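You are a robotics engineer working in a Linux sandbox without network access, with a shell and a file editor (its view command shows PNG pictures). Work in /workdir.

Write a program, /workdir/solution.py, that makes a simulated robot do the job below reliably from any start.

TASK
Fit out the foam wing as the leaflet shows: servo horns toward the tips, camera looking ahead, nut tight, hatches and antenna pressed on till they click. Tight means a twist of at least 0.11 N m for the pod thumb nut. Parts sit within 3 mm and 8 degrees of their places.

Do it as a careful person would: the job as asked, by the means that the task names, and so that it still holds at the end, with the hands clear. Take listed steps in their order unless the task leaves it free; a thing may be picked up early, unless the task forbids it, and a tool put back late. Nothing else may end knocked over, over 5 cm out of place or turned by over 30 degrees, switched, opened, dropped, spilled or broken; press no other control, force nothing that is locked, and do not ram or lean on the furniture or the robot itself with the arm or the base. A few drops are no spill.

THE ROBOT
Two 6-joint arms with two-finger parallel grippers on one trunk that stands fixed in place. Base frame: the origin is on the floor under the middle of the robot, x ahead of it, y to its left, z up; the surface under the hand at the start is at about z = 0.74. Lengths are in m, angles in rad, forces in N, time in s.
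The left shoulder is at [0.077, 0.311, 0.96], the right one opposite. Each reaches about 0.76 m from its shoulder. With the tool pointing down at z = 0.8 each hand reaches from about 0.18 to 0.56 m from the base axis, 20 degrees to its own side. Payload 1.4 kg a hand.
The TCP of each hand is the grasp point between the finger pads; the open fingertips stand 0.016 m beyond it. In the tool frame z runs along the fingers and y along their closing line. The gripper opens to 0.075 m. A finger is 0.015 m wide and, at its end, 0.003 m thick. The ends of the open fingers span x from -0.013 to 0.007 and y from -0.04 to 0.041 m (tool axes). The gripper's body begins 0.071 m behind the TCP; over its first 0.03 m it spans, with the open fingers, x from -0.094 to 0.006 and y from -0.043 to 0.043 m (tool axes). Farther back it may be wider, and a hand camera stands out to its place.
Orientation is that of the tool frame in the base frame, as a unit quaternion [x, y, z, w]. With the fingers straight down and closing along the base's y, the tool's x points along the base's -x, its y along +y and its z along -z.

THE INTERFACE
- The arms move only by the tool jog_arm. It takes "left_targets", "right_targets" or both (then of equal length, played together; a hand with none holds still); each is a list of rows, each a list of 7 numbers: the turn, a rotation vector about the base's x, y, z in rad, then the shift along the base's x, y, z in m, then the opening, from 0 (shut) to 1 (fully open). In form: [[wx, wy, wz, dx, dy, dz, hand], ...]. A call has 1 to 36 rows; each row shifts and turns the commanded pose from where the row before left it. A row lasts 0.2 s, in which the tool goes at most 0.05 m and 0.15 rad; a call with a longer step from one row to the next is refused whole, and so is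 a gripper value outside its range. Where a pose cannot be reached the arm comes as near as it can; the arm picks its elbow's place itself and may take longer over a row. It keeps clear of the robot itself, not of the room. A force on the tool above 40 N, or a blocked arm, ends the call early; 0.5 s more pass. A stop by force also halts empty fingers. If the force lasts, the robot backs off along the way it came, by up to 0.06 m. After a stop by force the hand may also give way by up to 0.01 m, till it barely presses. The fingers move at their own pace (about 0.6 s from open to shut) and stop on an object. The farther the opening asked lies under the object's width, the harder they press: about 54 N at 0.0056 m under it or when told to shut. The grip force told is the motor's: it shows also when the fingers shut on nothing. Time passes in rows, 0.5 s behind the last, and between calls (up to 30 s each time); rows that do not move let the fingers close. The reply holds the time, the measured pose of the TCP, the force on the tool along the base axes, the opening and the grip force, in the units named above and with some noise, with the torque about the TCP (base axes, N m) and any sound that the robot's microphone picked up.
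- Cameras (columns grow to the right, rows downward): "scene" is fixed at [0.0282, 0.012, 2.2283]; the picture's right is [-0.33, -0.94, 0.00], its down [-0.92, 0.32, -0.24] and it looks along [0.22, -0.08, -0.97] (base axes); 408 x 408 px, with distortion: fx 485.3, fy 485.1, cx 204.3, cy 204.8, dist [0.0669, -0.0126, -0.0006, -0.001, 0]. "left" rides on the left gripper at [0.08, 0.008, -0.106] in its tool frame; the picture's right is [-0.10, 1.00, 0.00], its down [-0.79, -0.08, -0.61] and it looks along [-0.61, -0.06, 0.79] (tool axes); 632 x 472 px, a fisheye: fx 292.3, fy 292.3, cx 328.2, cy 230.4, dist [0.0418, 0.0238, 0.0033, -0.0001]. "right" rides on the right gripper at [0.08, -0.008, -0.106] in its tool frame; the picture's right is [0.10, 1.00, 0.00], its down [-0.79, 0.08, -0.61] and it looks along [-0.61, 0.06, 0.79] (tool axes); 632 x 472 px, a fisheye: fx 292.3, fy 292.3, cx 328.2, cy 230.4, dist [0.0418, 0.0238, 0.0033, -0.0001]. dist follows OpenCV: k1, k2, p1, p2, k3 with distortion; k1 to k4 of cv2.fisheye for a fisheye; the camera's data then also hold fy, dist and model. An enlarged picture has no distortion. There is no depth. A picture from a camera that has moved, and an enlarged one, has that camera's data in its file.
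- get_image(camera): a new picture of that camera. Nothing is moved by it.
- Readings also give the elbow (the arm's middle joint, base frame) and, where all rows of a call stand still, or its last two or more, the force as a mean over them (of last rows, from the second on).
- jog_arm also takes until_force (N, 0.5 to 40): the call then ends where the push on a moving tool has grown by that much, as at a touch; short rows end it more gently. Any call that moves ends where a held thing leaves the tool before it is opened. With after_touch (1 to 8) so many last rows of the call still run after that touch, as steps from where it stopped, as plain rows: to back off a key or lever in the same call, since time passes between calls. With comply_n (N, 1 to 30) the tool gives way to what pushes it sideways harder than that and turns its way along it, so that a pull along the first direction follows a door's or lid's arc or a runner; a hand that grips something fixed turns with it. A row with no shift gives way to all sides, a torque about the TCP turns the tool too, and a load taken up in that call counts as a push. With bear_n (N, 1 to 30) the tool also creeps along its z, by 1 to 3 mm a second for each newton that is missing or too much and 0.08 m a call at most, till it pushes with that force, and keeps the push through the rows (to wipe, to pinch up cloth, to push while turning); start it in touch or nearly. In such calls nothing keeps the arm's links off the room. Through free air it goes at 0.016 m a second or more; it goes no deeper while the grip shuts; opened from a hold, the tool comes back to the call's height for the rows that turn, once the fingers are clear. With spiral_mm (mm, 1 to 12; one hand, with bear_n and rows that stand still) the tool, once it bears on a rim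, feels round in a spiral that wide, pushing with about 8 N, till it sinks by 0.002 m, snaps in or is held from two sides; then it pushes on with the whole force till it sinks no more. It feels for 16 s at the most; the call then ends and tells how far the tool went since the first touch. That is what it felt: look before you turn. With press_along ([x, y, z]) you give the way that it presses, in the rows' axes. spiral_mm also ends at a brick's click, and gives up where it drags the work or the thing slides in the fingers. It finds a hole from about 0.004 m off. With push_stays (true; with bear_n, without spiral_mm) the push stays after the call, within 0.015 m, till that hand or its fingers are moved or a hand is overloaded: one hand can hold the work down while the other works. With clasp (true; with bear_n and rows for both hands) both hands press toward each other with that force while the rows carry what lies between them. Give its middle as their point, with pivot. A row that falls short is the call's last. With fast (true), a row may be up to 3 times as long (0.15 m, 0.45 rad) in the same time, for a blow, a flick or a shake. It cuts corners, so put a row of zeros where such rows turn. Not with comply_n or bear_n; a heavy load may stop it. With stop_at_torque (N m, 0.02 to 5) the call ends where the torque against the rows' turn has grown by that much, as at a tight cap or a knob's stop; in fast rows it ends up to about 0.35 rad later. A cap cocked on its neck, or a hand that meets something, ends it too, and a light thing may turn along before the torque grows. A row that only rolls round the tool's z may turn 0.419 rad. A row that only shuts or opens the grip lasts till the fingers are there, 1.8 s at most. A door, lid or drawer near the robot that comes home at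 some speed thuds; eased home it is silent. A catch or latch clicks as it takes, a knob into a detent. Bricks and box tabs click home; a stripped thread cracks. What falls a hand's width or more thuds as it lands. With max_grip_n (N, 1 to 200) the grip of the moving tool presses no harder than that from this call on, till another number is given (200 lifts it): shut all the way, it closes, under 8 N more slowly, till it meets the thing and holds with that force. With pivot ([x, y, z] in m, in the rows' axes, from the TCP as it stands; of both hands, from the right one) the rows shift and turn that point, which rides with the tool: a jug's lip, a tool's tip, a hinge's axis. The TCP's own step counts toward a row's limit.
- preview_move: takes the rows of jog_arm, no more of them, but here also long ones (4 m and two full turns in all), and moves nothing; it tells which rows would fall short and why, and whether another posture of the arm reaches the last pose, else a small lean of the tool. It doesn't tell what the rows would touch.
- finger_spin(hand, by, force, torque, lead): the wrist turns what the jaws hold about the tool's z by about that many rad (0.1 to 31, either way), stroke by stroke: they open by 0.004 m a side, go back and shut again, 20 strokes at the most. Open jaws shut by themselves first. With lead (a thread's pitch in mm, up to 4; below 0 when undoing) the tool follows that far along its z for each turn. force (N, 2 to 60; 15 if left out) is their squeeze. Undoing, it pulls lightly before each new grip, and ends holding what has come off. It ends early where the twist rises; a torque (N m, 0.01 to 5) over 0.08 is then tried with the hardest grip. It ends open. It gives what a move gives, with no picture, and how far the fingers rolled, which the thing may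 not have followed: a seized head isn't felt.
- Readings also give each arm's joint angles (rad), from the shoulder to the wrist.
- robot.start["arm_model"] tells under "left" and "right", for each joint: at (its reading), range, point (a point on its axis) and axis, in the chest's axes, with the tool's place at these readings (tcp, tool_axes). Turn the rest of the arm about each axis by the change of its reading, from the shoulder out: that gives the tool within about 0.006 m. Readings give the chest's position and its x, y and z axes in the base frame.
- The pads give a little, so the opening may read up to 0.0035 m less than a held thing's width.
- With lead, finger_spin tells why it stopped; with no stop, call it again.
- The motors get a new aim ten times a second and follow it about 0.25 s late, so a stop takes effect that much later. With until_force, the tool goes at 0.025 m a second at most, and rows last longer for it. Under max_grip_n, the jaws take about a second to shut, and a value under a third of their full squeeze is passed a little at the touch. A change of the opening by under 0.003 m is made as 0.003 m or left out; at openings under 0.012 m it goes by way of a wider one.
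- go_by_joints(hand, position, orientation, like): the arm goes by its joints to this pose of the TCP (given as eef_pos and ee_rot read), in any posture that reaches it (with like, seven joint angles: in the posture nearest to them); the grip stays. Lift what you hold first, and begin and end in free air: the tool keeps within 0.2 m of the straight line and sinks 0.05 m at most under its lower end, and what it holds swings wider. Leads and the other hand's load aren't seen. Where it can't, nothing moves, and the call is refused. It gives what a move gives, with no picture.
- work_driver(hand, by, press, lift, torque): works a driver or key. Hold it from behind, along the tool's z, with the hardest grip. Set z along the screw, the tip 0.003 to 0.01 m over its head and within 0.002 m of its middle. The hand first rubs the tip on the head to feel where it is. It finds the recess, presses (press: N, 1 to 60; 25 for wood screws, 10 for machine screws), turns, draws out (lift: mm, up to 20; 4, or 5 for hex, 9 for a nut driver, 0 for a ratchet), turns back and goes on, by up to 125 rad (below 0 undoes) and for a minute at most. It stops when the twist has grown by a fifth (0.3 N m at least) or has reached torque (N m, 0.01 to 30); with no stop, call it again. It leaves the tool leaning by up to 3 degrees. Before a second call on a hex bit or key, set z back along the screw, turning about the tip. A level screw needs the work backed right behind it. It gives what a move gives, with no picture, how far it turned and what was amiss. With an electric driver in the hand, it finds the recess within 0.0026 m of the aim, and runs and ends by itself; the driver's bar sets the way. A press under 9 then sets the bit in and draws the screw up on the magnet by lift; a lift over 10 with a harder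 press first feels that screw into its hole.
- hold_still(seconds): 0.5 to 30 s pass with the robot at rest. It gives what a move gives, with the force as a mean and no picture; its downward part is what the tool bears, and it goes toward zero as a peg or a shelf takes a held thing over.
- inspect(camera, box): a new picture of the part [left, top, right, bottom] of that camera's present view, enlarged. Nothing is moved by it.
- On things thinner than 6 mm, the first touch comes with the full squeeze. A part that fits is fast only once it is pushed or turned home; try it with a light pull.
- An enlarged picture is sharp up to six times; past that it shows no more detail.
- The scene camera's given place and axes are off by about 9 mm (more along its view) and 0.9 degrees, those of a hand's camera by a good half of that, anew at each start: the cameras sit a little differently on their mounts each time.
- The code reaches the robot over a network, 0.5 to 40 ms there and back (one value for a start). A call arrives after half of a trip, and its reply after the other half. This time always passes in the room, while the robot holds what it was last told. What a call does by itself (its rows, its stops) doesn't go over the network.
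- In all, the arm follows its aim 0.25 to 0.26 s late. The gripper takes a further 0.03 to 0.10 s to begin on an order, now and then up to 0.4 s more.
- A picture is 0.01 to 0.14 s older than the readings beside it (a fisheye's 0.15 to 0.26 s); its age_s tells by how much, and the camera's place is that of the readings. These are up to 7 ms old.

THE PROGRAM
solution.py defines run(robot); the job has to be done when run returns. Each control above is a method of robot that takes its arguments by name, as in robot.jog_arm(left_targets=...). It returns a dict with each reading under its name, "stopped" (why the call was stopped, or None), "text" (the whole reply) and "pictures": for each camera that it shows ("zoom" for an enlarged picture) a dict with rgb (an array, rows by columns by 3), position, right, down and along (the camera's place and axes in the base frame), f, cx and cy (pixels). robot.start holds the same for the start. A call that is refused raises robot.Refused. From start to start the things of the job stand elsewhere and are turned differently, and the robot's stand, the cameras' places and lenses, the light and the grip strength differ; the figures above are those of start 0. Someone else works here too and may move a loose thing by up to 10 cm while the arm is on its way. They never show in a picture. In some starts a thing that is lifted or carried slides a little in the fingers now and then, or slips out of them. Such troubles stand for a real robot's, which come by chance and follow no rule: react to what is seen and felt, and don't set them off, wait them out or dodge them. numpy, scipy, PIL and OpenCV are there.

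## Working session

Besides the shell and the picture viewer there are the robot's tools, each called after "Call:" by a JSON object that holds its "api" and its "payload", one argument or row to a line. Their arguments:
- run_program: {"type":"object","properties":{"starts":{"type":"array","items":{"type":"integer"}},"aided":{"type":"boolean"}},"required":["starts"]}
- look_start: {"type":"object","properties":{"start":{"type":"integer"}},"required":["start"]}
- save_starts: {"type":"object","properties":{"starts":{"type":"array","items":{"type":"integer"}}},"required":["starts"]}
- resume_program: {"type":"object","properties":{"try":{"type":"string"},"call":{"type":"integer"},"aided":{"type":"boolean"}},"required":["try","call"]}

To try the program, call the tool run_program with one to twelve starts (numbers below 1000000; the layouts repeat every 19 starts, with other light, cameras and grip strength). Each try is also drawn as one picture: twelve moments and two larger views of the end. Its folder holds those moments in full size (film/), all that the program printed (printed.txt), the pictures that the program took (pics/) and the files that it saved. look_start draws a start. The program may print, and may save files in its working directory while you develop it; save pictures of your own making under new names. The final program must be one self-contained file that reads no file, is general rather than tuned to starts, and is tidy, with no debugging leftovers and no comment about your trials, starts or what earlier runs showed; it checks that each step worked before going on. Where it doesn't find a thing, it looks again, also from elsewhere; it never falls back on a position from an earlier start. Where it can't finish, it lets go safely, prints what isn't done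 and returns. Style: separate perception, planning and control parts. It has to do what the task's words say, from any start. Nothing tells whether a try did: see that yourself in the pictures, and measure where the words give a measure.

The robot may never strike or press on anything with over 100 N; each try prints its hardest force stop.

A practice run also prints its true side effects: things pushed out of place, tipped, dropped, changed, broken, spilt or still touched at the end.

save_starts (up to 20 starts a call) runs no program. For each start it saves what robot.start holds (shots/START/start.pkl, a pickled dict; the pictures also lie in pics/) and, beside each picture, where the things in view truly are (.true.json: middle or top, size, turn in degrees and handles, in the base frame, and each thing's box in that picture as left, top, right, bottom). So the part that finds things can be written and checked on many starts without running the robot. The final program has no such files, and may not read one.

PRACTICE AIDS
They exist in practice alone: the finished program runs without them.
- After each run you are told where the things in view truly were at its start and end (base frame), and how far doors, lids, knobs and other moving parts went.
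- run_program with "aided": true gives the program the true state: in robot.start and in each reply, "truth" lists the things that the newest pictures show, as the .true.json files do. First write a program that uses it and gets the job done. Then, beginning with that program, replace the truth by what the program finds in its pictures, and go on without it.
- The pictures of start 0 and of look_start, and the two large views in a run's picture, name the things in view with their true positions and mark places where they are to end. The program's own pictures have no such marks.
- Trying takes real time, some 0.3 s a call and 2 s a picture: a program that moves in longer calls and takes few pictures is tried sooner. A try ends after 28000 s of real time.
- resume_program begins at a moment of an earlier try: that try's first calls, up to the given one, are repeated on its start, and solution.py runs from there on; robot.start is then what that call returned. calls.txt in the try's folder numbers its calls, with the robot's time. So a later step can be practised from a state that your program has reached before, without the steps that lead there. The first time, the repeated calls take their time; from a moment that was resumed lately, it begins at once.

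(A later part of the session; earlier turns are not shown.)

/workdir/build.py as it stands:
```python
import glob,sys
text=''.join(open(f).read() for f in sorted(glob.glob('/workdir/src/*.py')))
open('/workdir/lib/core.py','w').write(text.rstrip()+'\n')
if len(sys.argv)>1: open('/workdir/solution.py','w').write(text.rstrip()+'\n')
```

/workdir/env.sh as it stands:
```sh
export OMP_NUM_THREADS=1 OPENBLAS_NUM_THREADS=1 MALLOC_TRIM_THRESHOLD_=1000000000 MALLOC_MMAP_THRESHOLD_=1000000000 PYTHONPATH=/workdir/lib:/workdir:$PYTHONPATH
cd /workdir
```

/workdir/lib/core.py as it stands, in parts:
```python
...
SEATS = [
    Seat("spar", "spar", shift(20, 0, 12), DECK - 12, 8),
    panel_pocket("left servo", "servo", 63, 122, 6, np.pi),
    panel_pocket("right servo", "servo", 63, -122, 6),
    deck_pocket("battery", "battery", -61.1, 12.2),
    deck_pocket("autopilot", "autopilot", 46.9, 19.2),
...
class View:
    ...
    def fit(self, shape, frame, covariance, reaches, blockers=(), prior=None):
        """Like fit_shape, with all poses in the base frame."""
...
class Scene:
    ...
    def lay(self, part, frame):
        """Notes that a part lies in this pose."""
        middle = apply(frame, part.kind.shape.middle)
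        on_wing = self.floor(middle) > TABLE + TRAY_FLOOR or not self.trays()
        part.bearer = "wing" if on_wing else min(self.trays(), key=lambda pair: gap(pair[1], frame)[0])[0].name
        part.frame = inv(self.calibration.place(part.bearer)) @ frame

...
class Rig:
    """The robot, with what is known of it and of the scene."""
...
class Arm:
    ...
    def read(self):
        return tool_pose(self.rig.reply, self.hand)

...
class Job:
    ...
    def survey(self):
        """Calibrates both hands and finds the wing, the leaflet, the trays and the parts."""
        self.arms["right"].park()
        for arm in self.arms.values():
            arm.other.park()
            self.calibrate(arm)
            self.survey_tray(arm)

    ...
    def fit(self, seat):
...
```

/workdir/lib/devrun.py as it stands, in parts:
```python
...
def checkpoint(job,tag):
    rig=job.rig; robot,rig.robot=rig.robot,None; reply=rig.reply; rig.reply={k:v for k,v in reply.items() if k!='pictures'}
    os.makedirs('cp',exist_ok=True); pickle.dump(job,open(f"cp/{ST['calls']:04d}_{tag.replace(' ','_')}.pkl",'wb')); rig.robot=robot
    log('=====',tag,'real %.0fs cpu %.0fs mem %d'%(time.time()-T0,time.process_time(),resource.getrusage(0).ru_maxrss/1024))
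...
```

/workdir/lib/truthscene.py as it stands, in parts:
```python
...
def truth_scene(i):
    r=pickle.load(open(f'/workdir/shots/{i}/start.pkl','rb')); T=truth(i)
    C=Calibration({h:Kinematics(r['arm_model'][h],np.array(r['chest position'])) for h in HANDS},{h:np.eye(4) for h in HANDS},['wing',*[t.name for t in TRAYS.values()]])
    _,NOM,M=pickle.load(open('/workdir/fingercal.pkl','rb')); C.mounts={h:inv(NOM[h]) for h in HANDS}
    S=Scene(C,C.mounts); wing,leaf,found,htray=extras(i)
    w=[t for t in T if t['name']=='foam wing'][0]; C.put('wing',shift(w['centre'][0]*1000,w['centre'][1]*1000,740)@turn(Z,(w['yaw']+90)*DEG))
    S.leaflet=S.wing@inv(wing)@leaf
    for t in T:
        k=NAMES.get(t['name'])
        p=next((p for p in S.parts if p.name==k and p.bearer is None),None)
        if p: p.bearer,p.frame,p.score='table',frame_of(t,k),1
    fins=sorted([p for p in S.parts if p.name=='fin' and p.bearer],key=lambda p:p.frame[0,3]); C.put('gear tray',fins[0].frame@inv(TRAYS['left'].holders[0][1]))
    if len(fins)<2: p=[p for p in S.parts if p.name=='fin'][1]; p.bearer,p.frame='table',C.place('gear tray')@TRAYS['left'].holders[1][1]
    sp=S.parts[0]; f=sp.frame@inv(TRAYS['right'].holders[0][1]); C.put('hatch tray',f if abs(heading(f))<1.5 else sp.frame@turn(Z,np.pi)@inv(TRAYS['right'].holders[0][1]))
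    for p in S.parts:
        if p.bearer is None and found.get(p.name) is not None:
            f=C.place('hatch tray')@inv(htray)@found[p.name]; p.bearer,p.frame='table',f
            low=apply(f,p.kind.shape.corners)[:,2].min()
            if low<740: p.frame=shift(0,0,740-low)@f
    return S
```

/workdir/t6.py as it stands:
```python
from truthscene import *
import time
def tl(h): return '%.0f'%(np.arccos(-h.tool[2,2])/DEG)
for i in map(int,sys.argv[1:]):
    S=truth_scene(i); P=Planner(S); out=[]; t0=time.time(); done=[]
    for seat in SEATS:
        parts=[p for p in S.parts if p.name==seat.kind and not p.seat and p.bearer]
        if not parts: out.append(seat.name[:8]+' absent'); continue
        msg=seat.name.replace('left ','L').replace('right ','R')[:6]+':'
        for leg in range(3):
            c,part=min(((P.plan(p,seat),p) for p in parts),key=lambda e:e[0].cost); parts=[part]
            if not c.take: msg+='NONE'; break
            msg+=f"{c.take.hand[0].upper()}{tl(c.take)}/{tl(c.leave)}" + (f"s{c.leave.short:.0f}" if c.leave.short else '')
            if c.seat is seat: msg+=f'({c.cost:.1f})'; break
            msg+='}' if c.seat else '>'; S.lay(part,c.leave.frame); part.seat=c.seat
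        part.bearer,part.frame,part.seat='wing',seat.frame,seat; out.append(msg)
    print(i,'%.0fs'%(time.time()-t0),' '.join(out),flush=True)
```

```bash
cd /workdir; sed -n '1,/^@dataclass/p' src/c_catalogue.py; cat src/h_arm.py | sed -n 1,157p
```

```text
# ======================================================================================
# Catalogue: the wing, the trays, the fingers and the parts
# ======================================================================================
# The wing's frame has x toward the tail, y to the robot's left and z up from the table.
# A part's frame lies under its middle, with the axes that it has when it is fitted.

TABLE = 740.0
TRAY_FLOOR, RIM = 4.0, 10.0
DECK = 25.2             # top of the fuselage
STUD_X = 108.0
TIP = 16.0              # the fingertips lie this far beyond the TCP
FULL_OPENING = 75.0


def wing_top(x, y):
    """Height of the wing panel's upper surface."""
    span = np.abs(y)
    leading, trailing = -101.42 + 0.5775 * span, 95.9 + 0.1912 * span
    s = np.clip((x - leading) / (trailing - leading), 1e-4, 1.05)
    section = 0.2969 * s ** 0.5 - 0.126 * s - 0.3516 * s ** 2 + 0.2843 * s ** 3 - 0.1015 * s ** 4
    return 1 + 10 * (25.16 - 0.0629 * span) * section


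def draped(corners, pieces, closed=False):
    """A line between the corners, laid on the wing panel."""
    corners = np.array(corners + corners[:1] if closed else corners, float)
    steps = np.arange((len(corners) - 1) * pieces + (not closed)) / pieces
    x, y = (np.interp(steps, np.arange(len(corners)), column) for column in corners.T)
    return np.c_[x, y, wing_top(x, y)]


def leading_edge(y):
    return -102.17 + 0.5882 * y


def hinge_line(y):
    return 57.43 + 0.2664 * y


def trailing_edge(y):
    return 94.94 + 0.1913 * y


def make_wing():
    def panel_pocket(x, y, a, b):
        return Marking(draped([(x - a, y - b), (x + a, y - b), (x + a, y + b), (x - a, y + b)], 3, True), "hollow")

    markings = [Marking(rectangle(x - a, x + a, -b, b, DECK), "hollow") for x, a, b in
                ((-123.2, 9.5, 10.5), (-61.1, 35.4, 17.4), (-7, 7.5, 14.5), (46.9, 13.4, 18.4), (75.1, 8, 18.5))]
    markings += [Marking([(23, -27, DECK), (23, 27, DECK)], "hollow", False),
                 Marking([(17, 27, DECK), (17, -27, DECK)], "hollow", False),
                 panel_pocket(-11, -72, 14.5, 14.5), panel_pocket(-11, 72, 12.5, 12.5)]
    half = [panel_pocket(63, 122, 12, 12.5),
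            Marking(draped([(23, 36), (23, 110.5), (17, 110.5), (17, 36)], 4), "hollow", False),
            Marking(draped([(leading_edge(160) + 12, 160), (hinge_line(160) - 2, 160)], 8), "orange", False),
            Marking(draped([(hinge_line(186) - 2, 186), (leading_edge(186) + 12, 186)], 8), "orange", False),
            Marking(draped([(hinge_line(194), 194), (hinge_line(52), 52), (trailing_edge(52) - 2, 52)], 6),
                    "orange", False),
            Marking([(trailing_edge(y), y, 1.6) for y in (54, 219)], "orange", False),
            Marking(draped([(trailing_edge(220) - 1, 220), (hinge_line(220) + 1, 220)], 2), "orange", False),
            Marking(rectangle(48.6, 110, 199.3, 204.7, 20), "hollow", slack=0.3)]
    markings += half + [Marking(mirrored(m.points), m.colour, m.closed, slack=m.slack) for m in half]
    side = [(-137, 11.6, 0), (-102.9, 27.8, 0), (100.1, 27.8, 0), (141, 17, 0)]
    solids = [Solid([np.vstack([side, mirrored(side)]) + z * Z for z in (4, DECK - 4)], "foam", 4, creases=False)]
    for sign in (1, -1):
        solids.append(Solid([[(leading_edge(y) + 8.27 + a, sign * y, 2 + b) for a, b in ((0, 0), (6, 1), (6, -0.5))]
                             for y in (36, 218)], "foam", 7.07, creases=False))
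    solids += [box(44.2, 114.2, y - 6.1, y + 6.1, 0, 20, "black", 1.2, creases=False) for y in (202, -202)]
    solids += [lathe([(2, DECK), (2, DECK + 3.4), (1, DECK + 4.9)], "black", x, y, 10, creases=False)
               for x in (-98.5, 4.5, 32.5, 85.5) for y in (-21.4, 21.4)]

    def unreliable(place, way, solid):
        return (((solid == 0) & (np.abs(place[:, 0]) < 98))
                | ((solid == 1) | (solid == 2)) & ((np.abs(place[:, 2] - 2) > 1e-6) | (np.abs(way[:, 1]) < 0.5))
                | ((solid == 3) | (solid == 4)) & (place[:, 2] < 17)
                | (solid > 4) & (place[:, 2] < DECK + 0.01))

    return Shape(solids, markings, 2.5).without(unreliable)


def make_wing_body():
    """The wing as a plain obstacle, without its pockets."""
    solids = list(WING.solids[:1] + WING.solids[3:]) + [
        lathe([(2.3, DECK), (2.3, 37)], "foam", STUD_X, sides=6), lathe([(2, DECK), (2, 31.5)], "foam", 125, sides=6)]
    for sign in (1, -1):
        rings = []
        for y in (0, 220):
            x = leading_edge(y) + np.array([0.005, 0.04, 0.12, 0.21, 0.3, 0.42, 0.6, 0.8, 1]) * (197 - 0.397 * y)
            rings.append([(x[0], sign * y, 0), *np.c_[x, np.full(9, sign * y), wing_top(x, y)], (x[-1], sign * y, 0)])
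        solids.append(Solid(rings, "foam"))
    return Shape(solids, spacing=50)


# Per section of a finger: z, its back edge's x, and the y of its inner and outer faces from the pad.
FINGER_SECTIONS = [(16, -3.6, 0, 1.5), (14.5, -6.3, 0, 2.7), (5, -14.9, 0, 4.4), (-5, -22.8, 0, 6.1),
                   (-14, -31.5, 0.75, 8), (-30, -48.4, 2.3, 15), (-45, -69.9, 4.9, 21.1), (-57, -87.9, 5.7, 25.3),
                   (-66, -90, 5.7, 25.3)]


@functools.lru_cache(maxsize=64)
def fingers(opening):
    """Both fingers in the tool's frame, with the rail that they run on."""
    solids = []
    for sign in (1, -1):
        rings = [rectangle(back, 4 if z == TIP else 5.6, sign * (opening / 2 + inner), sign * (opening / 2 + outer), z)
                 for z, back, inner, outer in FINGER_SECTIONS]
        solids += [Solid(pair, "black", creases=False) for pair in zip(rings, rings[1:])]
    solids.append(box(-94, 7, -60, 60, -101, -64, "black", outline=False))
    return Shape(solids, spacing=2.0).without(
        lambda place, way, _: (np.abs(way[:, 2]) < 1e-3) & (place[:, 2] < TIP) | (place[:, 2] < -45))


def decal(x0, x1, y0, y1, z, colour):
    return box(x0, x1, y0, y1, z - 0.5, z + 0.05, colour, outline=False)


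def make_servo():
    horn = Solid([rectangle(-3.4, 3.4, -7.3, -4.8, 13), rectangle(-1.9, 1.9, -7.3, -4.8, 25)], "white", outline=False)
    return Shape([block(23, 24, 0, 12.1, "blue", 1.1), decal(-7, 7, 0, 9.1, 12.1, "yellow"),
                  lathe([(4, 12), (4, 13.3)], "white", 0, -6, 10, outline=False), horn],
                 [Marking(rectangle(-7.1, 7.1, 0, 9.15, 12.1), "yellow")])


def make_transmitter():
    ribs = [box(-12, 12, y - 0.75, y + 0.75, 10, 12.5, "purple", outline=False) for y in (-11.5, -8.3, 8.3, 11.5)]
    return Shape([block(28, 28, 0, 10, "purple", 1), lathe([(5.3, 10), (5.3, 14)], "gold", sides=6, outline=False),
                  lathe([(3, 14), (3, 20.6), (2.15, 22)], "gold", sides=14)] + ribs)


def make_camera():
    lens = shift(-4.7, 0, 16.3) @ turn(Y, -75.6 * DEG)
    return Shape([block(18, 20, 0, 8.2, "teal", 0.8), box(-4.7, 9, -9.45, 9.45, 8.2, 24.9, "black", 1),
                  box(-3.8, 8.7, 9.5, 11.5, 9.4, 22, "teal", 0.8), box(-3.8, 8.7, -11.5, -9.5, 9.4, 22, "teal", 0.8),
                  lathe([(6.7, -1), (6.7, 6.8)], "black", sides=16, creases=False).moved(lens),
                  lathe([(8, 6.8), (8, 11.6)], "black", sides=16, creases=False).moved(lens)])


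def make_pod():
    """The origin lies in the hole for the stud."""
    shaft = shift(0, 0, 18.8) @ turn(Y, 90 * DEG)
    return Shape([Solid([octagon(-10.9, 35.8, 15, 2.6, z) for z in (0, 3.5)], "crimson"),
                  box(28.3, 33, -10.9, 10.9, 2.5, 29.8, "crimson", 1),
                  lathe([(9.4, 34), (9.4, 45.4)], "gold").moved(shaft),
                  box(47.5, 52, -50, 50, 15, 22.6, "black", outline=False)],
                 [Marking(circle(x, 0, 3.5, 2.45, 10)[::-1], "crimson") for x in (0, 17)])


def make_fin():
    """The origin lies under the middle of the root."""
    outline = [(-29.8, 0), (29.8, 0), (29.8, 21), (44.2, 78), (16.8, 78), (-29.8, 20.8)]
    stripe = [(2.1, 2, 60), (8.7, 2, 68.1), (41.7, 2, 68.1), (39.6, 2, 60)]
    return Shape([Solid([[(x, y, z) for x, z in outline] for y in (-2, 2)], "orange"),
                  Solid([[(x, y, z) for x, _, z in stripe] for y in (-2.05, 2.05)], "black", outline=False)],
                 [Marking(stripe, "black", facing=Y), Marking(mirrored(stripe), "black", facing=-Y)], 2.0)


def make_hatch(length, height, colour):
    rings = [octagon(inset - length / 2, length / 2 - inset, 27 - inset, 2.3, z)
             for inset, z in ((0, 0), (0, height - 4.9), (5, height))]
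    return Shape([Solid(rings, colour)], spacing=2.0)


def make_antenna():
    return Shape([lathe([(6, 0), (6, 9.8)], "gold", sides=16), lathe([(5.7, 9.8), (5.7, 18), (4.3, 19.8)], "black", sides=16),
                  lathe([(2.5, 19.8), (2.5, 26.6)], "black", sides=12, creases=False),
                  lathe([(3, 26.6), (8.8, 30.7), (8.8, 42.5), (7, 45)], "white", sides=16)])


def make_tray():
    """The floor and the four walls, with the edges of the rim and of the label."""
    def rim(inset):
        corner = [(150 - inset, 84.2), (147.4 - 0.7 * inset, 90.4 - 0.7 * inset), (141.2, 93 - inset)]
        side = [(x, y, RIM) for x, y in corner] + [(-x, y, RIM) for x, y in corner[::-1]]
        return np.vstack([side, mirrored(side)])

    walls = [box(-150, 150, y, y + 3, 0, RIM, "tray", outline=False) for y in (-93, 90)]
    walls += [box(x, x + 3, -93, 93, 0, RIM, "tray", outline=False) for x in (-150, 147)]
    return Shape(walls + [block(300, 186, 0, TRAY_FLOOR, "tray", outline=False)],
                 [Marking(rim(0), "tray", slack=0.2), Marking(rim(2.9), "hollow", slack=0.2),
                  Marking(rectangle(-141.8, -132.5, -48.2, 48.2, TRAY_FLOOR), "white")], 4.0)


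def make_tray_body(holders):
    return Shape(TRAY.solids + [box(x - a, x + a, y - b, y + b, 0, top, "tray") for x, y, a, b, top in holders], spacing=50)


def make_leaflet():
    """The origin lies in the middle of the card's foot, with x toward its back."""
    return Shape([Solid([[(0, y, 0), (150, y, 0), (150, y, 275), (125, y, 275)] for y in (-225, 225)], "white")], spacing=50)


@dataclass
# ======================================================================================
# Planning: what an arm can reach and what it would touch
# ======================================================================================

DOWNWARD = pose(rotation=np.diag([-1.0, 1, -1]))


class Kinematics:
    """An arm with a turning base, three pitch joints in one plane, a side tilt and a roll.
    The methods also take stacks of poses or of joint angles."""

    def __init__(self, model, chest):
        moving = [0, 1, 3, 4, 5, 6]
        points = (np.array(model["point"])[moving] + chest) * 1000
        axes, at = np.array(model["axis"])[moving], np.array(model["at"])[moving]
        tcp = (np.array(model["tcp"]) + chest) * 1000
        self.base = np.r_[points[0, :2], points[1, 2]]
        self.shoulder = np.linalg.norm(points[1] - self.base)
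        upper, fore = points[2] - points[1], points[3] - points[2]
        self.upper, self.fore = np.linalg.norm(upper), np.linalg.norm(fore)
        self.wrist = np.linalg.norm(np.cross(points[4] - points[3], axes[4]))
        centre = points[5] + (points[4] - points[5]) @ axes[5] * axes[5]
        self.centre = np.array(model["tool_axes"]) @ (centre - tcp)      # where tilt and roll axes meet
        self.elbow_offset = at[2] - np.arccos(unit(upper) @ unit(fore))
        self.limits = np.array(model["range"])[moving]
        self.limits[0], self.limits[2, 0] = (-2.4, 2.4), self.elbow_offset + 0.2

    def angles(self, tool):
        """The joint angles for a pose.  Where that is too far away, the elbow is straight."""
        centre = tool[..., :3, 3] + tool[..., :3, :3] @ self.centre - self.base
        yaw = np.arctan2(centre[..., 1], centre[..., 0])
        out, side = level_axes(yaw)
        pitch = np.arctan2(dot(tool[..., :3, 2], out), tool[..., 2, 2]) % (2 * np.pi)
        radial = dot(centre, out) - self.shoulder - self.wrist * np.sin(pitch)
        height = centre[..., 2] - self.wrist * np.cos(pitch)
        cosine = (radial ** 2 + height ** 2 - self.upper ** 2 - self.fore ** 2) / (2 * self.upper * self.fore)
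        bend = np.arccos(np.clip(cosine, -1, 1))
        lift = np.arctan2(radial, height) - np.arctan2(self.fore * np.sin(bend), self.upper + self.fore * np.cos(bend))
        elbow, tilt_axis = bend + self.elbow_offset, leaning(out, pitch + np.pi / 2)
        return np.stack([yaw, lift, elbow, pitch - lift - elbow, np.arccos(np.clip(dot(tool[..., :3, 2], side), -1, 1)),
                         -np.arctan2(dot(tool[..., :3, 1], tilt_axis), dot(tool[..., :3, 0], tilt_axis))], -1)

    def margin(self, angles):
        """How far the joints are from their limits; a straight elbow is shunned most, as it moves in jerks."""
        return np.minimum((angles - self.limits[:, 0]) * (1, 1, 0.55, 1, 1, 1), self.limits[:, 1] - angles).min(-1)

    def joints(self, angles):
        """A point on each joint's axis, and the axes."""
        yaw, lift, bend, wrist, tilt, _ = np.moveaxis(angles, -1, 0)
        out, side = level_axes(yaw)
        pitch = lift + bend + wrist
        shoulder = self.base + self.shoulder * out
        elbow = shoulder + self.upper * leaning(out, lift)
        wrist = elbow + self.fore * leaning(out, lift + bend - self.elbow_offset)
        centre = wrist + self.wrist * leaning(out, pitch)
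        roll_axis = np.sin(tilt)[..., None] * leaning(out, pitch) + np.cos(tilt)[..., None] * side
        return (np.stack([self.base + 0 * out, shoulder, elbow, wrist, centre, centre], -2),
                np.stack([Z + 0 * out, side, side, side, leaning(out, pitch + np.pi / 2), roll_axis], -2))

    def tool(self, angles):
        points, axes = self.joints(angles)
        z, roll = axes[..., 5, :], angles[..., 5:]
        x = np.cos(roll) * axes[..., 4, :] + np.sin(roll) * np.cross(z, axes[..., 4, :])
        result = np.zeros(angles.shape[:-1] + (4, 4)) + np.eye(4)
        result[..., :3, :3] = np.stack([x, np.cross(z, x), z], -1)
        result[..., :3, 3] = points[..., 5, :] - result[..., :3, :3] @ self.centre
        return result

    def screws(self, tool):
        """One column for each joint: the small step in the base frame that a turn of it makes."""
        points, axes = self.joints(self.angles(tool))
        return np.vstack([np.cross(points, axes).T, axes.T])

    def links(self, tool):
        """Centres of spheres of LINK_RADIUS that cover the forearm and the wrist."""
        points, _ = self.joints(self.angles(tool))
        return np.array([[1, 0, 0], [0.75, 0.25, 0], [0.5, 0.5, 0], [0.25, 0.75, 0], [0, 1, 0], [0, 0, 1]]) @ points[..., 2:5, :]


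def level_axes(yaw):
    cosine, sine = np.cos(yaw), np.sin(yaw)
    return np.stack([cosine, sine, 0 * yaw], -1), np.stack([-sine, cosine, 0 * yaw], -1)


def leaning(out, angle):
    """The direction that leans from upright toward `out` by an angle."""
    return np.sin(angle)[..., None] * out + np.cos(angle)[..., None] * Z


LINK_RADIUS = 48.0


@functools.lru_cache(maxsize=64)
def hand_spheres(opening):
    """Rows of (x, y, z, radius) in the tool's frame that cover the fingers, the gripper and its camera."""
    sections, rows = np.array(FINGER_SECTIONS)[::-1].T, []
    for z in (16, 14.5, 12, 9, 5, 0, -5, -12, -20, -30, -42, -55):
        back, inner, outer = (np.interp(z, sections[0], column) for column in sections[1:])
        for x in np.linspace(back, 4 if z == TIP else 5.6, math.ceil((5.6 - back) / (3.5 if z >= 5 else 9)) + 1):
            rows += [(x, sign * (opening / 2 + y), z, 0) for y in (inner, outer) for sign in (1, -1)]
    rows += [(x, y, -82, 22) for x in (-78, -44, -10) for y in (-44, -15, 15, 44)]
    rows += [(-44, 0, z, 42) for z in (-125, -160)] + [(88, 0, -116, 30), (45, 0, -128, 22), (10, 0, -135, 22)]
    return np.array(rows)


def carried(tools, points):
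    """Points of the tool's frame in the base frame, for a stack of poses."""
    return points @ np.swapaxes(tools[..., :3, :3], -1, -2) + tools[..., None, :3, 3]


def arm_obstacles(kinematics, tool, opening):
    """An arm as a list of (shape, pose)."""
    return [(fingers(round(opening)), tool), (HAND_BACK, tool)] + [(LINK, shift(*centre)) for centre in kinematics.links(tool)]


HAND_BACK = Shape([box(-82, -6, -38, 38, -200, -101, "black"), box(-6, 112, -24, 24, -150, -92, "black")], spacing=1000)
LINK = Shape([lathe([(28, -46), (48, -20), (48, 20), (28, 46)], "black", sides=8)], spacing=1000)


class Obstacles:
    """The table and some shapes on or over it."""

    def __init__(self, things):
        self.things = list(things)

    def plus(self, things):
        return Obstacles(self.things + list(things))

    def room(self, centres, radii, enough):
        """For each set of spheres in a stack, the least gap to anything, up to `enough`."""
        points, radii = centres.reshape(-1, 3), np.broadcast_to(radii, centres.shape[:-1]).ravel()
        room = np.minimum(points[:, 2] - radii - TABLE, enough)
        low, high = points - (radii + enough)[:, None], points + (radii + enough)[:, None]
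        lowest, highest = low.min(0), high.max(0)
        for shape, frame in self.things:
            corners = apply(frame, shape.corners)
            if np.any(corners.min(0) > highest) or np.any(corners.max(0) < lowest):
                continue
            near = np.flatnonzero(low[:, 2] < corners[:, 2].max())
            near = near[np.all((low[near] < corners.max(0)) & (high[near] > corners.min(0)), 1)]
            local = apply(inv(frame), points[near])
            for solid in shape.solids:
                outside = np.maximum(solid.low - local, local - solid.high).max(1)
                close = np.flatnonzero(outside - radii[near] < room[near])
                distance = np.maximum((local[close] @ solid.normals.T - solid.offsets).max(1), outside[close])
                room[near[close]] = np.minimum(room[near[close]], distance - radii[near[close]])
        return room.reshape(centres.shape[:-1]).min(-1)

    def room_for_arm(self, kinematics, tools, opening, enough, load=None):
        """The same for an arm in a stack of poses; `load` is the (shape, pose in the tool) of what it holds."""
        spheres = hand_spheres(round(opening, 1))
        if load:
            spheres = np.vstack([spheres, np.pad(apply(load[1], load[0].skin), ((0, 0), (0, 1)))])
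        centres = np.concatenate([carried(tools, spheres[:, :3]), kinematics.links(tools)], -2)
        return self.room(centres, np.r_[spheres[:, 3], [LINK_RADIUS] * 6], enough)
```

View /workdir/start0/pics/000_scene.png

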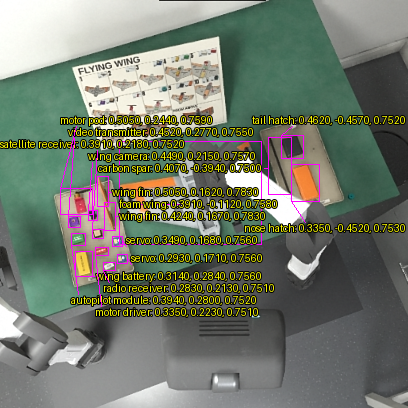

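```bash
cd /workdir; source env.sh; python3 - <<'E'
s=open('lib/truthscene.py').read()
s=s.replace("    return S\n","    for p in S.parts:\n        if p.bearer=='table': f=p.frame; p.bearer=None; S.lay(p,f); p.oriented=True\n    return S\n")
open('lib/truthscene.py','w').write(s)
E
python3 build.py; (python3 t6.py 0 3 4 6 > v/t6a.txt 2>&1 &  python3 t6.py 8 11 14 15 > v/t6b.txt 2>&1; wait); sleep 5; cat v/t6a.txt v/t6b.txt; cat src/f_calibration.py
```

```text
0 39s spar:R15/15s8(2.2) Lservo:L0/0>L15/15s3(3.6) Rservo:R30/30s3(4.4) batter:L15/15s4(0.8) autopi:L30/30s2(1.7) radio :L15/15s3(1.5) motor :R30/30s3(2.7) video :L45/45s5(4.6) satell:L0/0s5(1.3) motor :L45/45(2.7) thumb :R0/0s4(0.7) tail h:R0/0(0.4) nose h:R0/0(0.2) antenn:R41/45(3.1) camera:L0/0>R15/15s5(1.2) Rfin:R45/45(2.2) Lfin:L0/0(0.3)
3 20s spar:R0/0s8(2.3) Lservo:L15/15s3(5.7) Rservo:R30/30s3(4.9) batter:L15/15s4(1.2) autopi:L45/45s3(3.2) radio :R30/30s3(1.8) motor :L30/30>R15/15s3(1.7) video :L45/45s5(5.1) satell:L15/15s5(1.6) motor :NONE thumb :R0/0(1.3) tail h:R15/15(0.7) nose h:R0/0(0.2) antenn:R31/60(4.3) camera:L15/15(1.1) Rfin:R45/45(2.4) Lfin:L15/15(0.6)
4 20s spar:R0/0s8(2.3) Lservo:R30/30s3(3.8) Rservo:L0/0>R0/0s3(2.4) batter:L0/0s4(0.7) autopi:L30/30s2(1.7) radio :L15/15s3(1.2) motor :NONE video :L45/45s5(4.6) satell:L0/0s5(1.2) motor :L45/45(1.8) thumb :R1/0(1.4) tail h:R0/0(0.7) nose h:R0/0(0.2) antenn:R26/60(2.3) camera:L0/0(0.5) Rfin:R60/60(4.3) Lfin:L0/0(0.3)
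6 15s spar:R15/15s8(3.6) Lservo:L15/15s3(4.6) Rservo:L0/0>R15/15s3(3.5) batter:L0/0s4(0.6) autopi:L30/30s2(1.8) radio :L15/15s3(1.2) motor :L30/30s3(2.4) video :L45/45s5(4.6) satell:L0/0s5(1.2) motor :L45/45(1.8) thumb :NONE tail h:R30/30(1.3) nose h:R0/0(0.2) antenn:R40/45(2.2) camera:L0/0(0.5) Rfin:NONE Lfin:L15/15(0.4)
8 39s spar:R15/15s8(3.6) Lservo:L15/15s3(3.6) Rservo:L0/0>R15/15s3(3.5) batter:L15/15s4(0.8) autopi:L30/30s2(1.7) radio :L15/15s3(1.5) motor :L30/30s3(3.4) video :L45/45s5(4.6) satell:L0/0s5(1.3) motor :L45/45(2.6) thumb :NONE tail h:R30/30(1.3) nose h:R0/0(0.2) antenn:R27/60(3.7) camera absent Rfin:NONE Lfin:L15/15(0.4)
11 38s spar:R0/0s8(2.3) Lservo:L15/15s3(2.0) Rservo:NONE batter:L30/30s2(1.2) autopi:L0/0s2(0.8) radio :NONE motor :L30/30>L0/0s3(1.1) video :L15/15s5(2.5) satell:L15/15s5(1.2) motor :L0/0(0.1) thumb :R14/0(2.5) tail h:R0/0(0.4) nose h:R15/15(0.7) antenn:R40/45(2.2) camera:NONE Rfin:L30/30s2(1.3) Lfin:L0/0(0.2)
14 48s spar:R15/15s8(2.2) Lservo:R15/15s3(5.3) Rservo:L30/30>R0/0s3(2.5) batter:L30/30>R15/15s4(1.0) autopi:L15/15s3(1.0) radio :NONE motor :L15/15s3(2.1) video :L45/45s5(5.1) satell:L0/0s5(1.2) motor :L30/30(1.5) thumb :R0/0s2(1.3) tail h:R0/0(0.7) nose h:R15/15(0.4) antenn:R10/11>L25/60(3.0) camera:L0/0>L15/15s5(1.5) Rfin:R30/30(1.1) Lfin:L0/0(0.2)
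15 18s spar:R15/15s8(3.6) Lservo:L15/15s3(4.3) Rservo:L45/45s3(5.7) batter:L0/0s4(0.6) autopi:L15/15s3(1.3) radio :L0/0s2(1.1) motor :L30/30s3(2.4) video :L15/15s5(3.3) satell:L0/0s5(1.2) motor :L45/45(1.7) thumb :NONE tail h:R30/30(1.3) nose h:R0/0(0.3) antenn:NONE camera:L0/0(0.5) Rfin:NONE Lfin:L15/15(0.4)
# ======================================================================================
# Perception: where the hands, the wing and the trays truly are
# ======================================================================================

HANDS = ("left", "right")
SIDE = {"left": 1, "right": -1}
WANDER = spread(1.0, 0.2)       # the part of a tool's error that no joint offset explains


class Calibration:
    """A Kalman filter over each arm's joint offsets, the lean of its camera and the wander of its
    tool, and over the places of the things that lie flat on the table."""

    def __init__(self, kinematics, mounts, things):
        self.kinematics, self.mounts = kinematics, mounts      # a mount is the camera's pose in the tool's frame
        self.slot = {hand: 15 * number for number, hand in enumerate(HANDS)}
        self.slot.update({name: 30 + 3 * number for number, name in enumerate(things)})
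        self.state = np.zeros(30 + 3 * len(things))
        arm = np.r_[(np.array([1.0, 1.3, 1.6, 2.2, 1.6, 2.7, 0.25, 0.25, 0.25]) * DEG) ** 2, np.diag(WANDER)]
        self.covariance = np.diag(np.r_[arm, arm, np.zeros(3 * len(things))])
        self.known, self.last_read = set(), {}

    def tool(self, hand, read):
        """The true pose of a tool that is read at `read`; this may be a stack of poses."""
        offsets, _, wander = np.split(self.state[self.slot[hand]:][:15], (6, 9))
        kinematics = self.kinematics[hand]
        angles = kinematics.angles(read)
        result = kinematics.tool(angles + offsets) @ np.linalg.inv(kinematics.tool(angles)) @ read
        result[..., :3, :3] = turn(wander[3:])[:3, :3] @ result[..., :3, :3]
        result[..., :3, 3] += wander[:3]
        return result

    def reading(self, hand, tool):
        """The reading at which a tool truly has this pose."""
        read = tool
        for _ in range(5):
            read = read @ np.linalg.inv(self.tool(hand, read)) @ tool
        return read

    def margin(self, hand, tool):
        """How far, in rad, the joints are from their limits when the tool truly has this pose."""
        angles = self.kinematics[hand].angles(tool)
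        return np.minimum(*(self.kinematics[hand].margin(angles - share * self.state[self.slot[hand]:][:6]) for share in (0, 1)))

    def mount(self, hand):
        return shift(0, 0, TIP) @ turn(self.state[self.slot[hand] + 6:][:3]) @ shift(0, 0, -TIP) @ self.mounts[hand]

    def camera(self, hand, read):
        return self.tool(hand, read) @ self.mount(hand)

    def place(self, name):
        x, y, angle = self.state[self.slot[name]:][:3]
        return shift(x, y, TABLE) @ turn(Z, angle)

    def put(self, name, frame):
        """Takes a rough pose for a thing and forgets what was known of it."""
        span = slice(self.slot[name], self.slot[name] + 3)
        self.state[span] = (*frame[:2, 3], heading(frame))
        self.covariance[span], self.covariance[:, span] = 0, 0
        self.loosen(name, 30, 8)
        self.known.add(name)

    def loosen(self, name, millimetres, degrees):
        span = slice(self.slot[name], self.slot[name] + 3)
        self.covariance[span, span] += np.diag([millimetres, millimetres, degrees * DEG]) ** 2

    def shake(self, hand):
        """A tool that presses on something bends away by more than its motors read."""
        span = slice(self.slot[hand] + 9, self.slot[hand] + 15)
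        self.covariance[span, span] += 4 * WANDER

    def travel(self, hand, read):
        """The farther a tool goes, the less is left of its former wander."""
        distance, angle = gap(self.last_read.get(hand, read), read)
        self.last_read[hand], kept = read, 0.9 * math.exp(-distance / 150 - angle)
        span = slice(self.slot[hand] + 9, self.slot[hand] + 15)
        self.state[span] *= kept
        self.covariance[span] *= kept
        self.covariance[:, span] *= kept
        self.covariance[span, span] += (1 - kept ** 2) * WANDER

    def sensitivity(self, hand, read, frame, name=None):
        """How the state moves the pose in which a thing at `frame` is seen, in that thing's axes."""
        rows = np.zeros((6, len(self.state)))
        rows[:, self.slot[hand]:self.slot[hand] + 15] = -adjoint(inv(frame)) @ np.hstack([
            self.kinematics[hand].screws(read), adjoint(read @ shift(0, 0, TIP))[:, 3:], adjoint(shift(*read[:3, 3]))])
        if name:
            rows[:, self.slot[name]:self.slot[name] + 3] = adjoint(inv(pose(rotation=frame[:3, :3])))[:, (0, 1, 5)]
        return rows

    def doubt(self, hand, read, frame, name=None):
        rows = self.sensitivity(hand, read, frame, name)
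        return rows @ self.covariance @ rows.T

    def learn(self, hand, read, name, seen, information):
        """Takes in that a thing was seen at the pose `seen` in the camera's frame."""
        noise = np.linalg.inv(information + np.linalg.inv(spread(100, 30))) + spread(0.05, 0.02)
        miss = as_step(inv(self.place(name)) @ self.camera(hand, read) @ seen)
        if miss @ np.linalg.solve(self.doubt(hand, read, self.place(name), name) + noise, miss) > 22:
            self.loosen(name, 8, 2)
            self.shake(hand)
        before = self.state.copy()
        for _ in range(3):
            rows = self.sensitivity(hand, read, self.place(name), name)
            miss = as_step(inv(self.place(name)) @ self.camera(hand, read) @ seen)
            gain = self.covariance @ rows.T @ np.linalg.inv(rows @ self.covariance @ rows.T + noise)
            self.state = before + gain @ (miss + rows @ (self.state - before))
        self.covariance -= gain @ rows @ self.covariance
        self.covariance = (self.covariance + self.covariance.T) / 2


def fit_mount(pictures, nominal, opening):
    """The camera's true pose in the tool's frame, from where the fingers show in its pictures."""
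    covariance = adjoint(nominal) @ spread((3, 3.5, 7), 0.3) @ adjoint(nominal).T
    tries = [fit_shape(pictures, fingers(opening), shift(*offset) @ inv(nominal), covariance, (5, 3, 1.5, 1), prior=inv(nominal))
             for offset in [(0, 0, 0), (0, 0, 9), (0, 0, -9), (5, 0, 0), (-5, 0, 0), (0, 6, 0), (0, -6, 0)]]
    best = max(tries, key=lambda fit: fit.support)
    return inv(best.frame), best.support


def foam_balance(view, wing):
    """Gains for red, green and blue that make the wing's foam a neutral, light grey."""
    x, y = np.meshgrid(np.linspace(0.15, 0.65, 12), np.linspace(-150, 150, 40))
    x = leading_edge(np.abs(y)) * (1 - x) + trailing_edge(np.abs(y)) * x
    colours, shown = view.colours(apply(wing, np.stack([x, y, wing_top(x, y)], -1)))
    foam = np.median(colours[shown], 0)
    return foam.mean() / foam * (165 / foam.mean()) ** 0.7
```

```bash
cd /workdir; cat > solution.py <<'E'
import sys, os
sys.path[:0]=['/workdir/lib','/workdir']
os.environ['OMP_NUM_THREADS']=os.environ['OPENBLAS_NUM_THREADS']='1'
from devrun import *
@guarded
def run(robot):
    job=Job(Rig(robot)); job.survey()
    for s in SEATS[:4]: job.fit(s)
    checkpoint(job,'end')
E
```

```text
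(no output)
```

Call:
{"api": "run_program", "payload": {
  "starts": [0,1,2,5],
  "aided": true
}}

```text
start 0: the program ran to its end; ended at 58 s after 32 calls; force stops 0; side effects: wing spar is still touched; picture: runs/017_start0/film.png
truly, at the start (base frame, m): foam wing middle [0.391, -0.112, 0.758], turned -89.0 degrees; carbon spar middle [0.407, -0.394, 0.75], turned -2.0 degrees; wing battery middle [0.314, 0.284, 0.756], turned -93.0 degrees; radio receiver middle [0.283, 0.213, 0.751], turned 99.0 degrees; autopilot module middle [0.394, 0.28, 0.752], turned -93.0 degrees; motor driver middle [0.335, 0.223, 0.751], turned -93.0 degrees; wing camera middle [0.449, 0.215, 0.757], turned -93.0 degrees; satellite receiver middle [0.391, 0.218, 0.752], turned -93.0 degrees; video transmitter middle [0.452, 0.277, 0.755], turned -93.0 degrees; servo middle [0.293, 0.171, 0.756], turned -93.0 degrees; servo middle [0.349, 0.168, 0.756], turned -93.0 degrees; wing fin middle [0.424, 0.167, 0.783], turned -93.0 degrees; wing fin middle [0.505, 0.162, 0.783], turned -93.0 degrees; motor pod middle [0.505, 0.244, 0.759], turned -93.0 degrees; nose hatch middle [0.335, -0.452, 0.753], turned -92.0 degrees; tail hatch middle [0.462, -0.457, 0.752], turned -92.0 degrees
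truly, at the end (base frame, m): foam wing middle [0.391, -0.112, 0.758], turned -89.0 degrees; carbon spar middle [0.409, -0.114, 0.825], turned 91.0 degrees; wing battery middle [0.314, 0.284, 0.756], turned -93.0 degrees; radio receiver middle [0.283, 0.213, 0.751], turned 99.0 degrees; autopilot module middle [0.394, 0.28, 0.752], turned -93.0 degrees; motor driver middle [0.335, 0.223, 0.751], turned -93.0 degrees; wing camera middle [0.449, 0.215, 0.757], turned -93.0 degrees; satellite receiver middle [0.391, 0.218, 0.752], turned -93.0 degrees; video transmitter middle [0.452, 0.277, 0.755], turned -93.0 degrees; servo middle [0.293, 0.171, 0.756], turned -93.0 degrees; servo middle [0.349, 0.168, 0.756], turned -93.0 degrees; wing fin middle [0.424, 0.167, 0.783], turned -93.0 degrees; wing fin middle [0.505, 0.162, 0.783], turned -93.0 degrees; motor pod middle [0.505, 0.244, 0.759], turned -93.0 degrees; nose hatch middle [0.335, -0.451, 0.753], turned -92.0 degrees; tail hatch middle [0.462, -0.456, 0.752], turned -92.0 degrees

start 1: the program ran to its end; ended at 64 s after 32 calls; force stops 0; side effects: wing spar is still touched; picture: runs/017_start1/film.png
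truly, at the start (base frame, m): foam wing middle [0.381, -0.07, 0.758], turned -89.0 degrees; carbon spar middle [0.389, -0.355, 0.75], turned -3.0 degrees; wing battery middle [0.304, 0.315, 0.756], turned -88.0 degrees; radio receiver middle [0.287, 0.255, 0.751], turned -88.0 degrees; autopilot module middle [0.384, 0.319, 0.752], turned -88.0 degrees; motor driver middle [0.331, 0.256, 0.751], turned -88.0 degrees; wing camera middle [0.431, 0.266, 0.757], turned -174.0 degrees; satellite receiver middle [0.387, 0.257, 0.752], turned -88.0 degrees; video transmitter middle [0.442, 0.321, 0.755], turned -88.0 degrees; servo middle [0.293, 0.201, 0.756], turned -88.0 degrees; servo middle [0.349, 0.203, 0.756], turned -88.0 degrees; wing fin middle [0.424, 0.208, 0.783], turned -88.0 degrees; wing fin middle [0.506, 0.212, 0.783], turned -88.0 degrees; motor pod middle [0.498, 0.293, 0.759], turned -88.0 degrees; nose hatch middle [0.38, -0.42, 0.753], turned 83.0 degrees; tail hatch middle [0.489, -0.462, 0.752], turned -18.0 degrees
truly, at the end (base frame, m): foam wing middle [0.381, -0.07, 0.758], turned -89.0 degrees; carbon spar middle [0.398, -0.073, 0.825], turned 90.0 degrees; wing battery middle [0.304, 0.315, 0.756], turned -88.0 degrees; radio receiver middle [0.287, 0.255, 0.751], turned -88.0 degrees; autopilot module middle [0.384, 0.319, 0.752], turned -88.0 degrees; motor driver middle [0.331, 0.256, 0.751], turned -88.0 degrees; wing camera middle [0.431, 0.266, 0.757], turned -174.0 degrees; satellite receiver middle [0.387, 0.257, 0.752], turned -88.0 degrees; video transmitter middle [0.442, 0.321, 0.755], turned -88.0 degrees; servo middle [0.293, 0.201, 0.756], turned -88.0 degrees; servo middle [0.349, 0.203, 0.756], turned -88.0 degrees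; wing fin middle [0.424, 0.208, 0.783], turned -88.0 degrees; wing fin middle [0.506, 0.212, 0.783], turned -88.0 degrees; motor pod middle [0.498, 0.293, 0.759], turned -88.0 degrees; nose hatch middle [0.38, -0.42, 0.753], turned 83.0 degrees; tail hatch middle [0.489, -0.462, 0.752], turned -18.0 degrees

start 2: the program ran to its end; ended at 108 s after 64 calls; force stops 0; side effects: wing spar is still touched; picture: runs/017_start2/film.png
truly, at the start (base frame, m): foam wing middle [0.433, -0.173, 0.758], turned -85.0 degrees; carbon spar middle [0.452, -0.452, 0.75], turned 0.0 degrees; wing battery middle [0.356, 0.22, 0.756], turned -90.0 degrees; radio receiver middle [0.336, 0.16, 0.751], turned -90.0 degrees; autopilot module middle [0.436, 0.22, 0.752], turned -90.0 degrees; motor driver middle [0.38, 0.16, 0.751], turned -90.0 degrees; wing camera middle [0.483, 0.162, 0.757], turned 176.0 degrees; satellite receiver middle [0.421, 0.169, 0.752], turned 163.0 degrees; video transmitter middle [0.494, 0.22, 0.755], turned -90.0 degrees; servo middle [0.34, 0.106, 0.756], turned -90.0 degrees; servo middle [0.396, 0.106, 0.756], turned -90.0 degrees; wing fin middle [0.471, 0.108, 0.783], turned -90.0 degrees; wing fin middle [0.553, 0.108, 0.783], turned -90.0 degrees; motor pod middle [0.548, 0.19, 0.759], turned -90.0 degrees; nose hatch middle [0.382, -0.512, 0.753], turned -90.0 degrees; tail hatch middle [0.492, -0.512, 0.752], turned 68.0 degrees
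truly, at the end (base frame, m): foam wing middle [0.433, -0.173, 0.758], turned -85.0 degrees; carbon spar middle [0.45, -0.17, 0.777], turned -85.0 degrees; wing battery middle [0.356, 0.22, 0.756], turned -90.0 degrees; radio receiver middle [0.336, 0.16, 0.751], turned -90.0 degrees; autopilot module middle [0.436, 0.22, 0.752], turned -90.0 degrees; motor driver middle [0.38, 0.16, 0.751], turned -90.0 degrees; wing camera middle [0.483, 0.162, 0.757], turned 176.0 degrees; satellite receiver middle [0.421, 0.169, 0.752], turned 163.0 degrees; video transmitter middle [0.494, 0.22, 0.755], turned -90.0 degrees; servo middle [0.34, 0.106, 0.756], turned -90.0 degrees; servo middle [0.396, 0.106, 0.756], turned -90.0 degrees; wing fin middle [0.471, 0.108, 0.783], turned -90.0 degrees; wing fin middle [0.553, 0.108, 0.783], turned -90.0 degrees; motor pod middle [0.548, 0.19, 0.759], turned -90.0 degrees; nose hatch middle [0.382, -0.512, 0.753], turned -90.0 degrees; tail hatch middle [0.492, -0.512, 0.752], turned 68.0 degrees

start 5: the program ran to its end; ended at 68 s after 36 calls; force stops 0; side effects: wing spar is still touched; picture: runs/017_start5/film.png
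truly, at the start (base frame, m): foam wing middle [0.418, -0.121, 0.758], turned -92.0 degrees; carbon spar middle [0.41, -0.392, 0.75], turned 0.0 degrees; wing battery middle [0.321, 0.281, 0.756], turned 79.0 degrees; radio receiver middle [0.291, 0.188, 0.751], turned 20.0 degrees; autopilot module middle [0.386, 0.27, 0.752], turned -90.0 degrees; motor driver middle [0.33, 0.21, 0.751], turned -90.0 degrees; wing camera middle [0.444, 0.208, 0.757], turned -90.0 degrees; satellite receiver middle [0.386, 0.208, 0.752], turned -90.0 degrees; video transmitter middle [0.347, 0.147, 0.755], turned -89.0 degrees; servo middle [0.279, 0.15, 0.756], turned -1.0 degrees; servo middle [0.236, 0.323, 0.752], turned -125.0 degrees; wing fin middle [0.421, 0.158, 0.783], turned -90.0 degrees; wing fin middle [0.503, 0.158, 0.783], turned -90.0 degrees; motor pod middle [0.498, 0.24, 0.759], turned -90.0 degrees; nose hatch middle [0.34, -0.452, 0.753], turned -90.0 degrees; tail hatch middle [0.468, -0.453, 0.752], turned -90.0 degrees
truly, at the end (base frame, m): foam wing middle [0.418, -0.121, 0.758], turned -92.0 degrees; carbon spar middle [0.436, -0.123, 0.825], turned 88.0 degrees; wing battery middle [0.321, 0.281, 0.756], turned 79.0 degrees; radio receiver middle [0.291, 0.188, 0.751], turned 20.0 degrees; autopilot module middle [0.386, 0.27, 0.752], turned -90.0 degrees; motor driver middle [0.33, 0.21, 0.751], turned -90.0 degrees; wing camera middle [0.444, 0.208, 0.757], turned -90.0 degrees; satellite receiver middle [0.386, 0.208, 0.752], turned -90.0 degrees; video transmitter middle [0.347, 0.147, 0.755], turned -89.0 degrees; servo middle [0.279, 0.15, 0.756], turned -1.0 degrees; servo middle [0.236, 0.323, 0.752], turned -125.0 degrees; wing fin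 middle [0.421, 0.158, 0.783], turned -90.0 degrees; wing fin middle [0.503, 0.158, 0.783], turned -90.0 degrees; motor pod middle [0.498, 0.24, 0.759], turned -90.0 degrees; nose hatch middle [0.34, -0.452, 0.753], turned -90.0 degrees; tail hatch middle [0.468, -0.453, 0.752], turned -90.0 degrees
```

```bash
cd /workdir; tail -25 runs/017_start0/log.txt | cut -c1-260; for i in 1 2 5; do tail -4 runs/017_start$i/log.txt | cut -c1-200; done
```

```text
[32 58s] NOTE left servo: there is no way to set the spar down
[32 58s] NOTE left servo: there is no way to set the spar down
[32 58s] NOTE left servo: there is no way to set the spar down
[32 58s] NOTE left servo: there is no way to set the spar down
[32 58s] NOTE left servo: there is no way to set the spar down
[32 58s] NOTE left servo: there is no way to set the spar down
[32 58s] ===== right servo real 132s cpu 36s mem 232
[32 58s] NOTE right servo: there is no way to set the spar down
[32 58s] NOTE right servo: there is no way to set the spar down
[32 58s] NOTE right servo: there is no way to set the spar down
[32 58s] NOTE right servo: there is no way to set the spar down
[32 58s] NOTE right servo: there is no way to set the spar down
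[32 58s] NOTE right servo: there is no way to set the spar down
[32 58s] NOTE right servo: there is no way to set the spar down
[32 58s] NOTE right servo: there is no way to set the spar down
[32 58s] ===== battery real 134s cpu 39s mem 232
[32 58s] NOTE battery: there is no way to set the spar down
[32 58s] NOTE battery: there is no way to set the spar down
[32 58s] NOTE battery: there is no way to set the spar down
[32 58s] NOTE battery: there is no way to set the spar down
[32 58s] NOTE battery: there is no way to set the spar down
[32 58s] NOTE battery: there is no way to set the spar down
[32 58s] NOTE battery: there is no way to set the spar down
[32 58s] NOTE battery: there is no way to set the spar down
[32 58s] ===== end real 138s cpu 43s mem 232
[32 64s] NOTE battery: there is no way to set the spar down
[32 64s] NOTE battery: there is no way to set the spar down
[32 64s] NOTE battery: there is no way to set the spar down
[32 64s] ===== end real 146s cpu 47s mem 231
[63 106s] NOTE battery: there is no way to set the spar down
[64 108s] R 4r (-0.1 -0.0 50.1) -> (452.1 -170.9 792.7) F (-0.4 -0.2 -1.3) w3.9 rel (-0.2 -0.3 18.7 | 0.2 0.1 -0.4)  right hand out of reach, approached as far as the arm can: row 1 (row 1: the arm wo
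[64 108s] NOTE battery: there is no way to set the spar down
[64 108s] ===== end real 205s cpu 54s mem 237
[36 68s] NOTE battery: there is no way to set the spar down
[36 68s] NOTE battery: there is no way to set the spar down
[36 68s] NOTE battery: there is no way to set the spar down
[36 68s] ===== end real 159s cpu 50s mem 237
```

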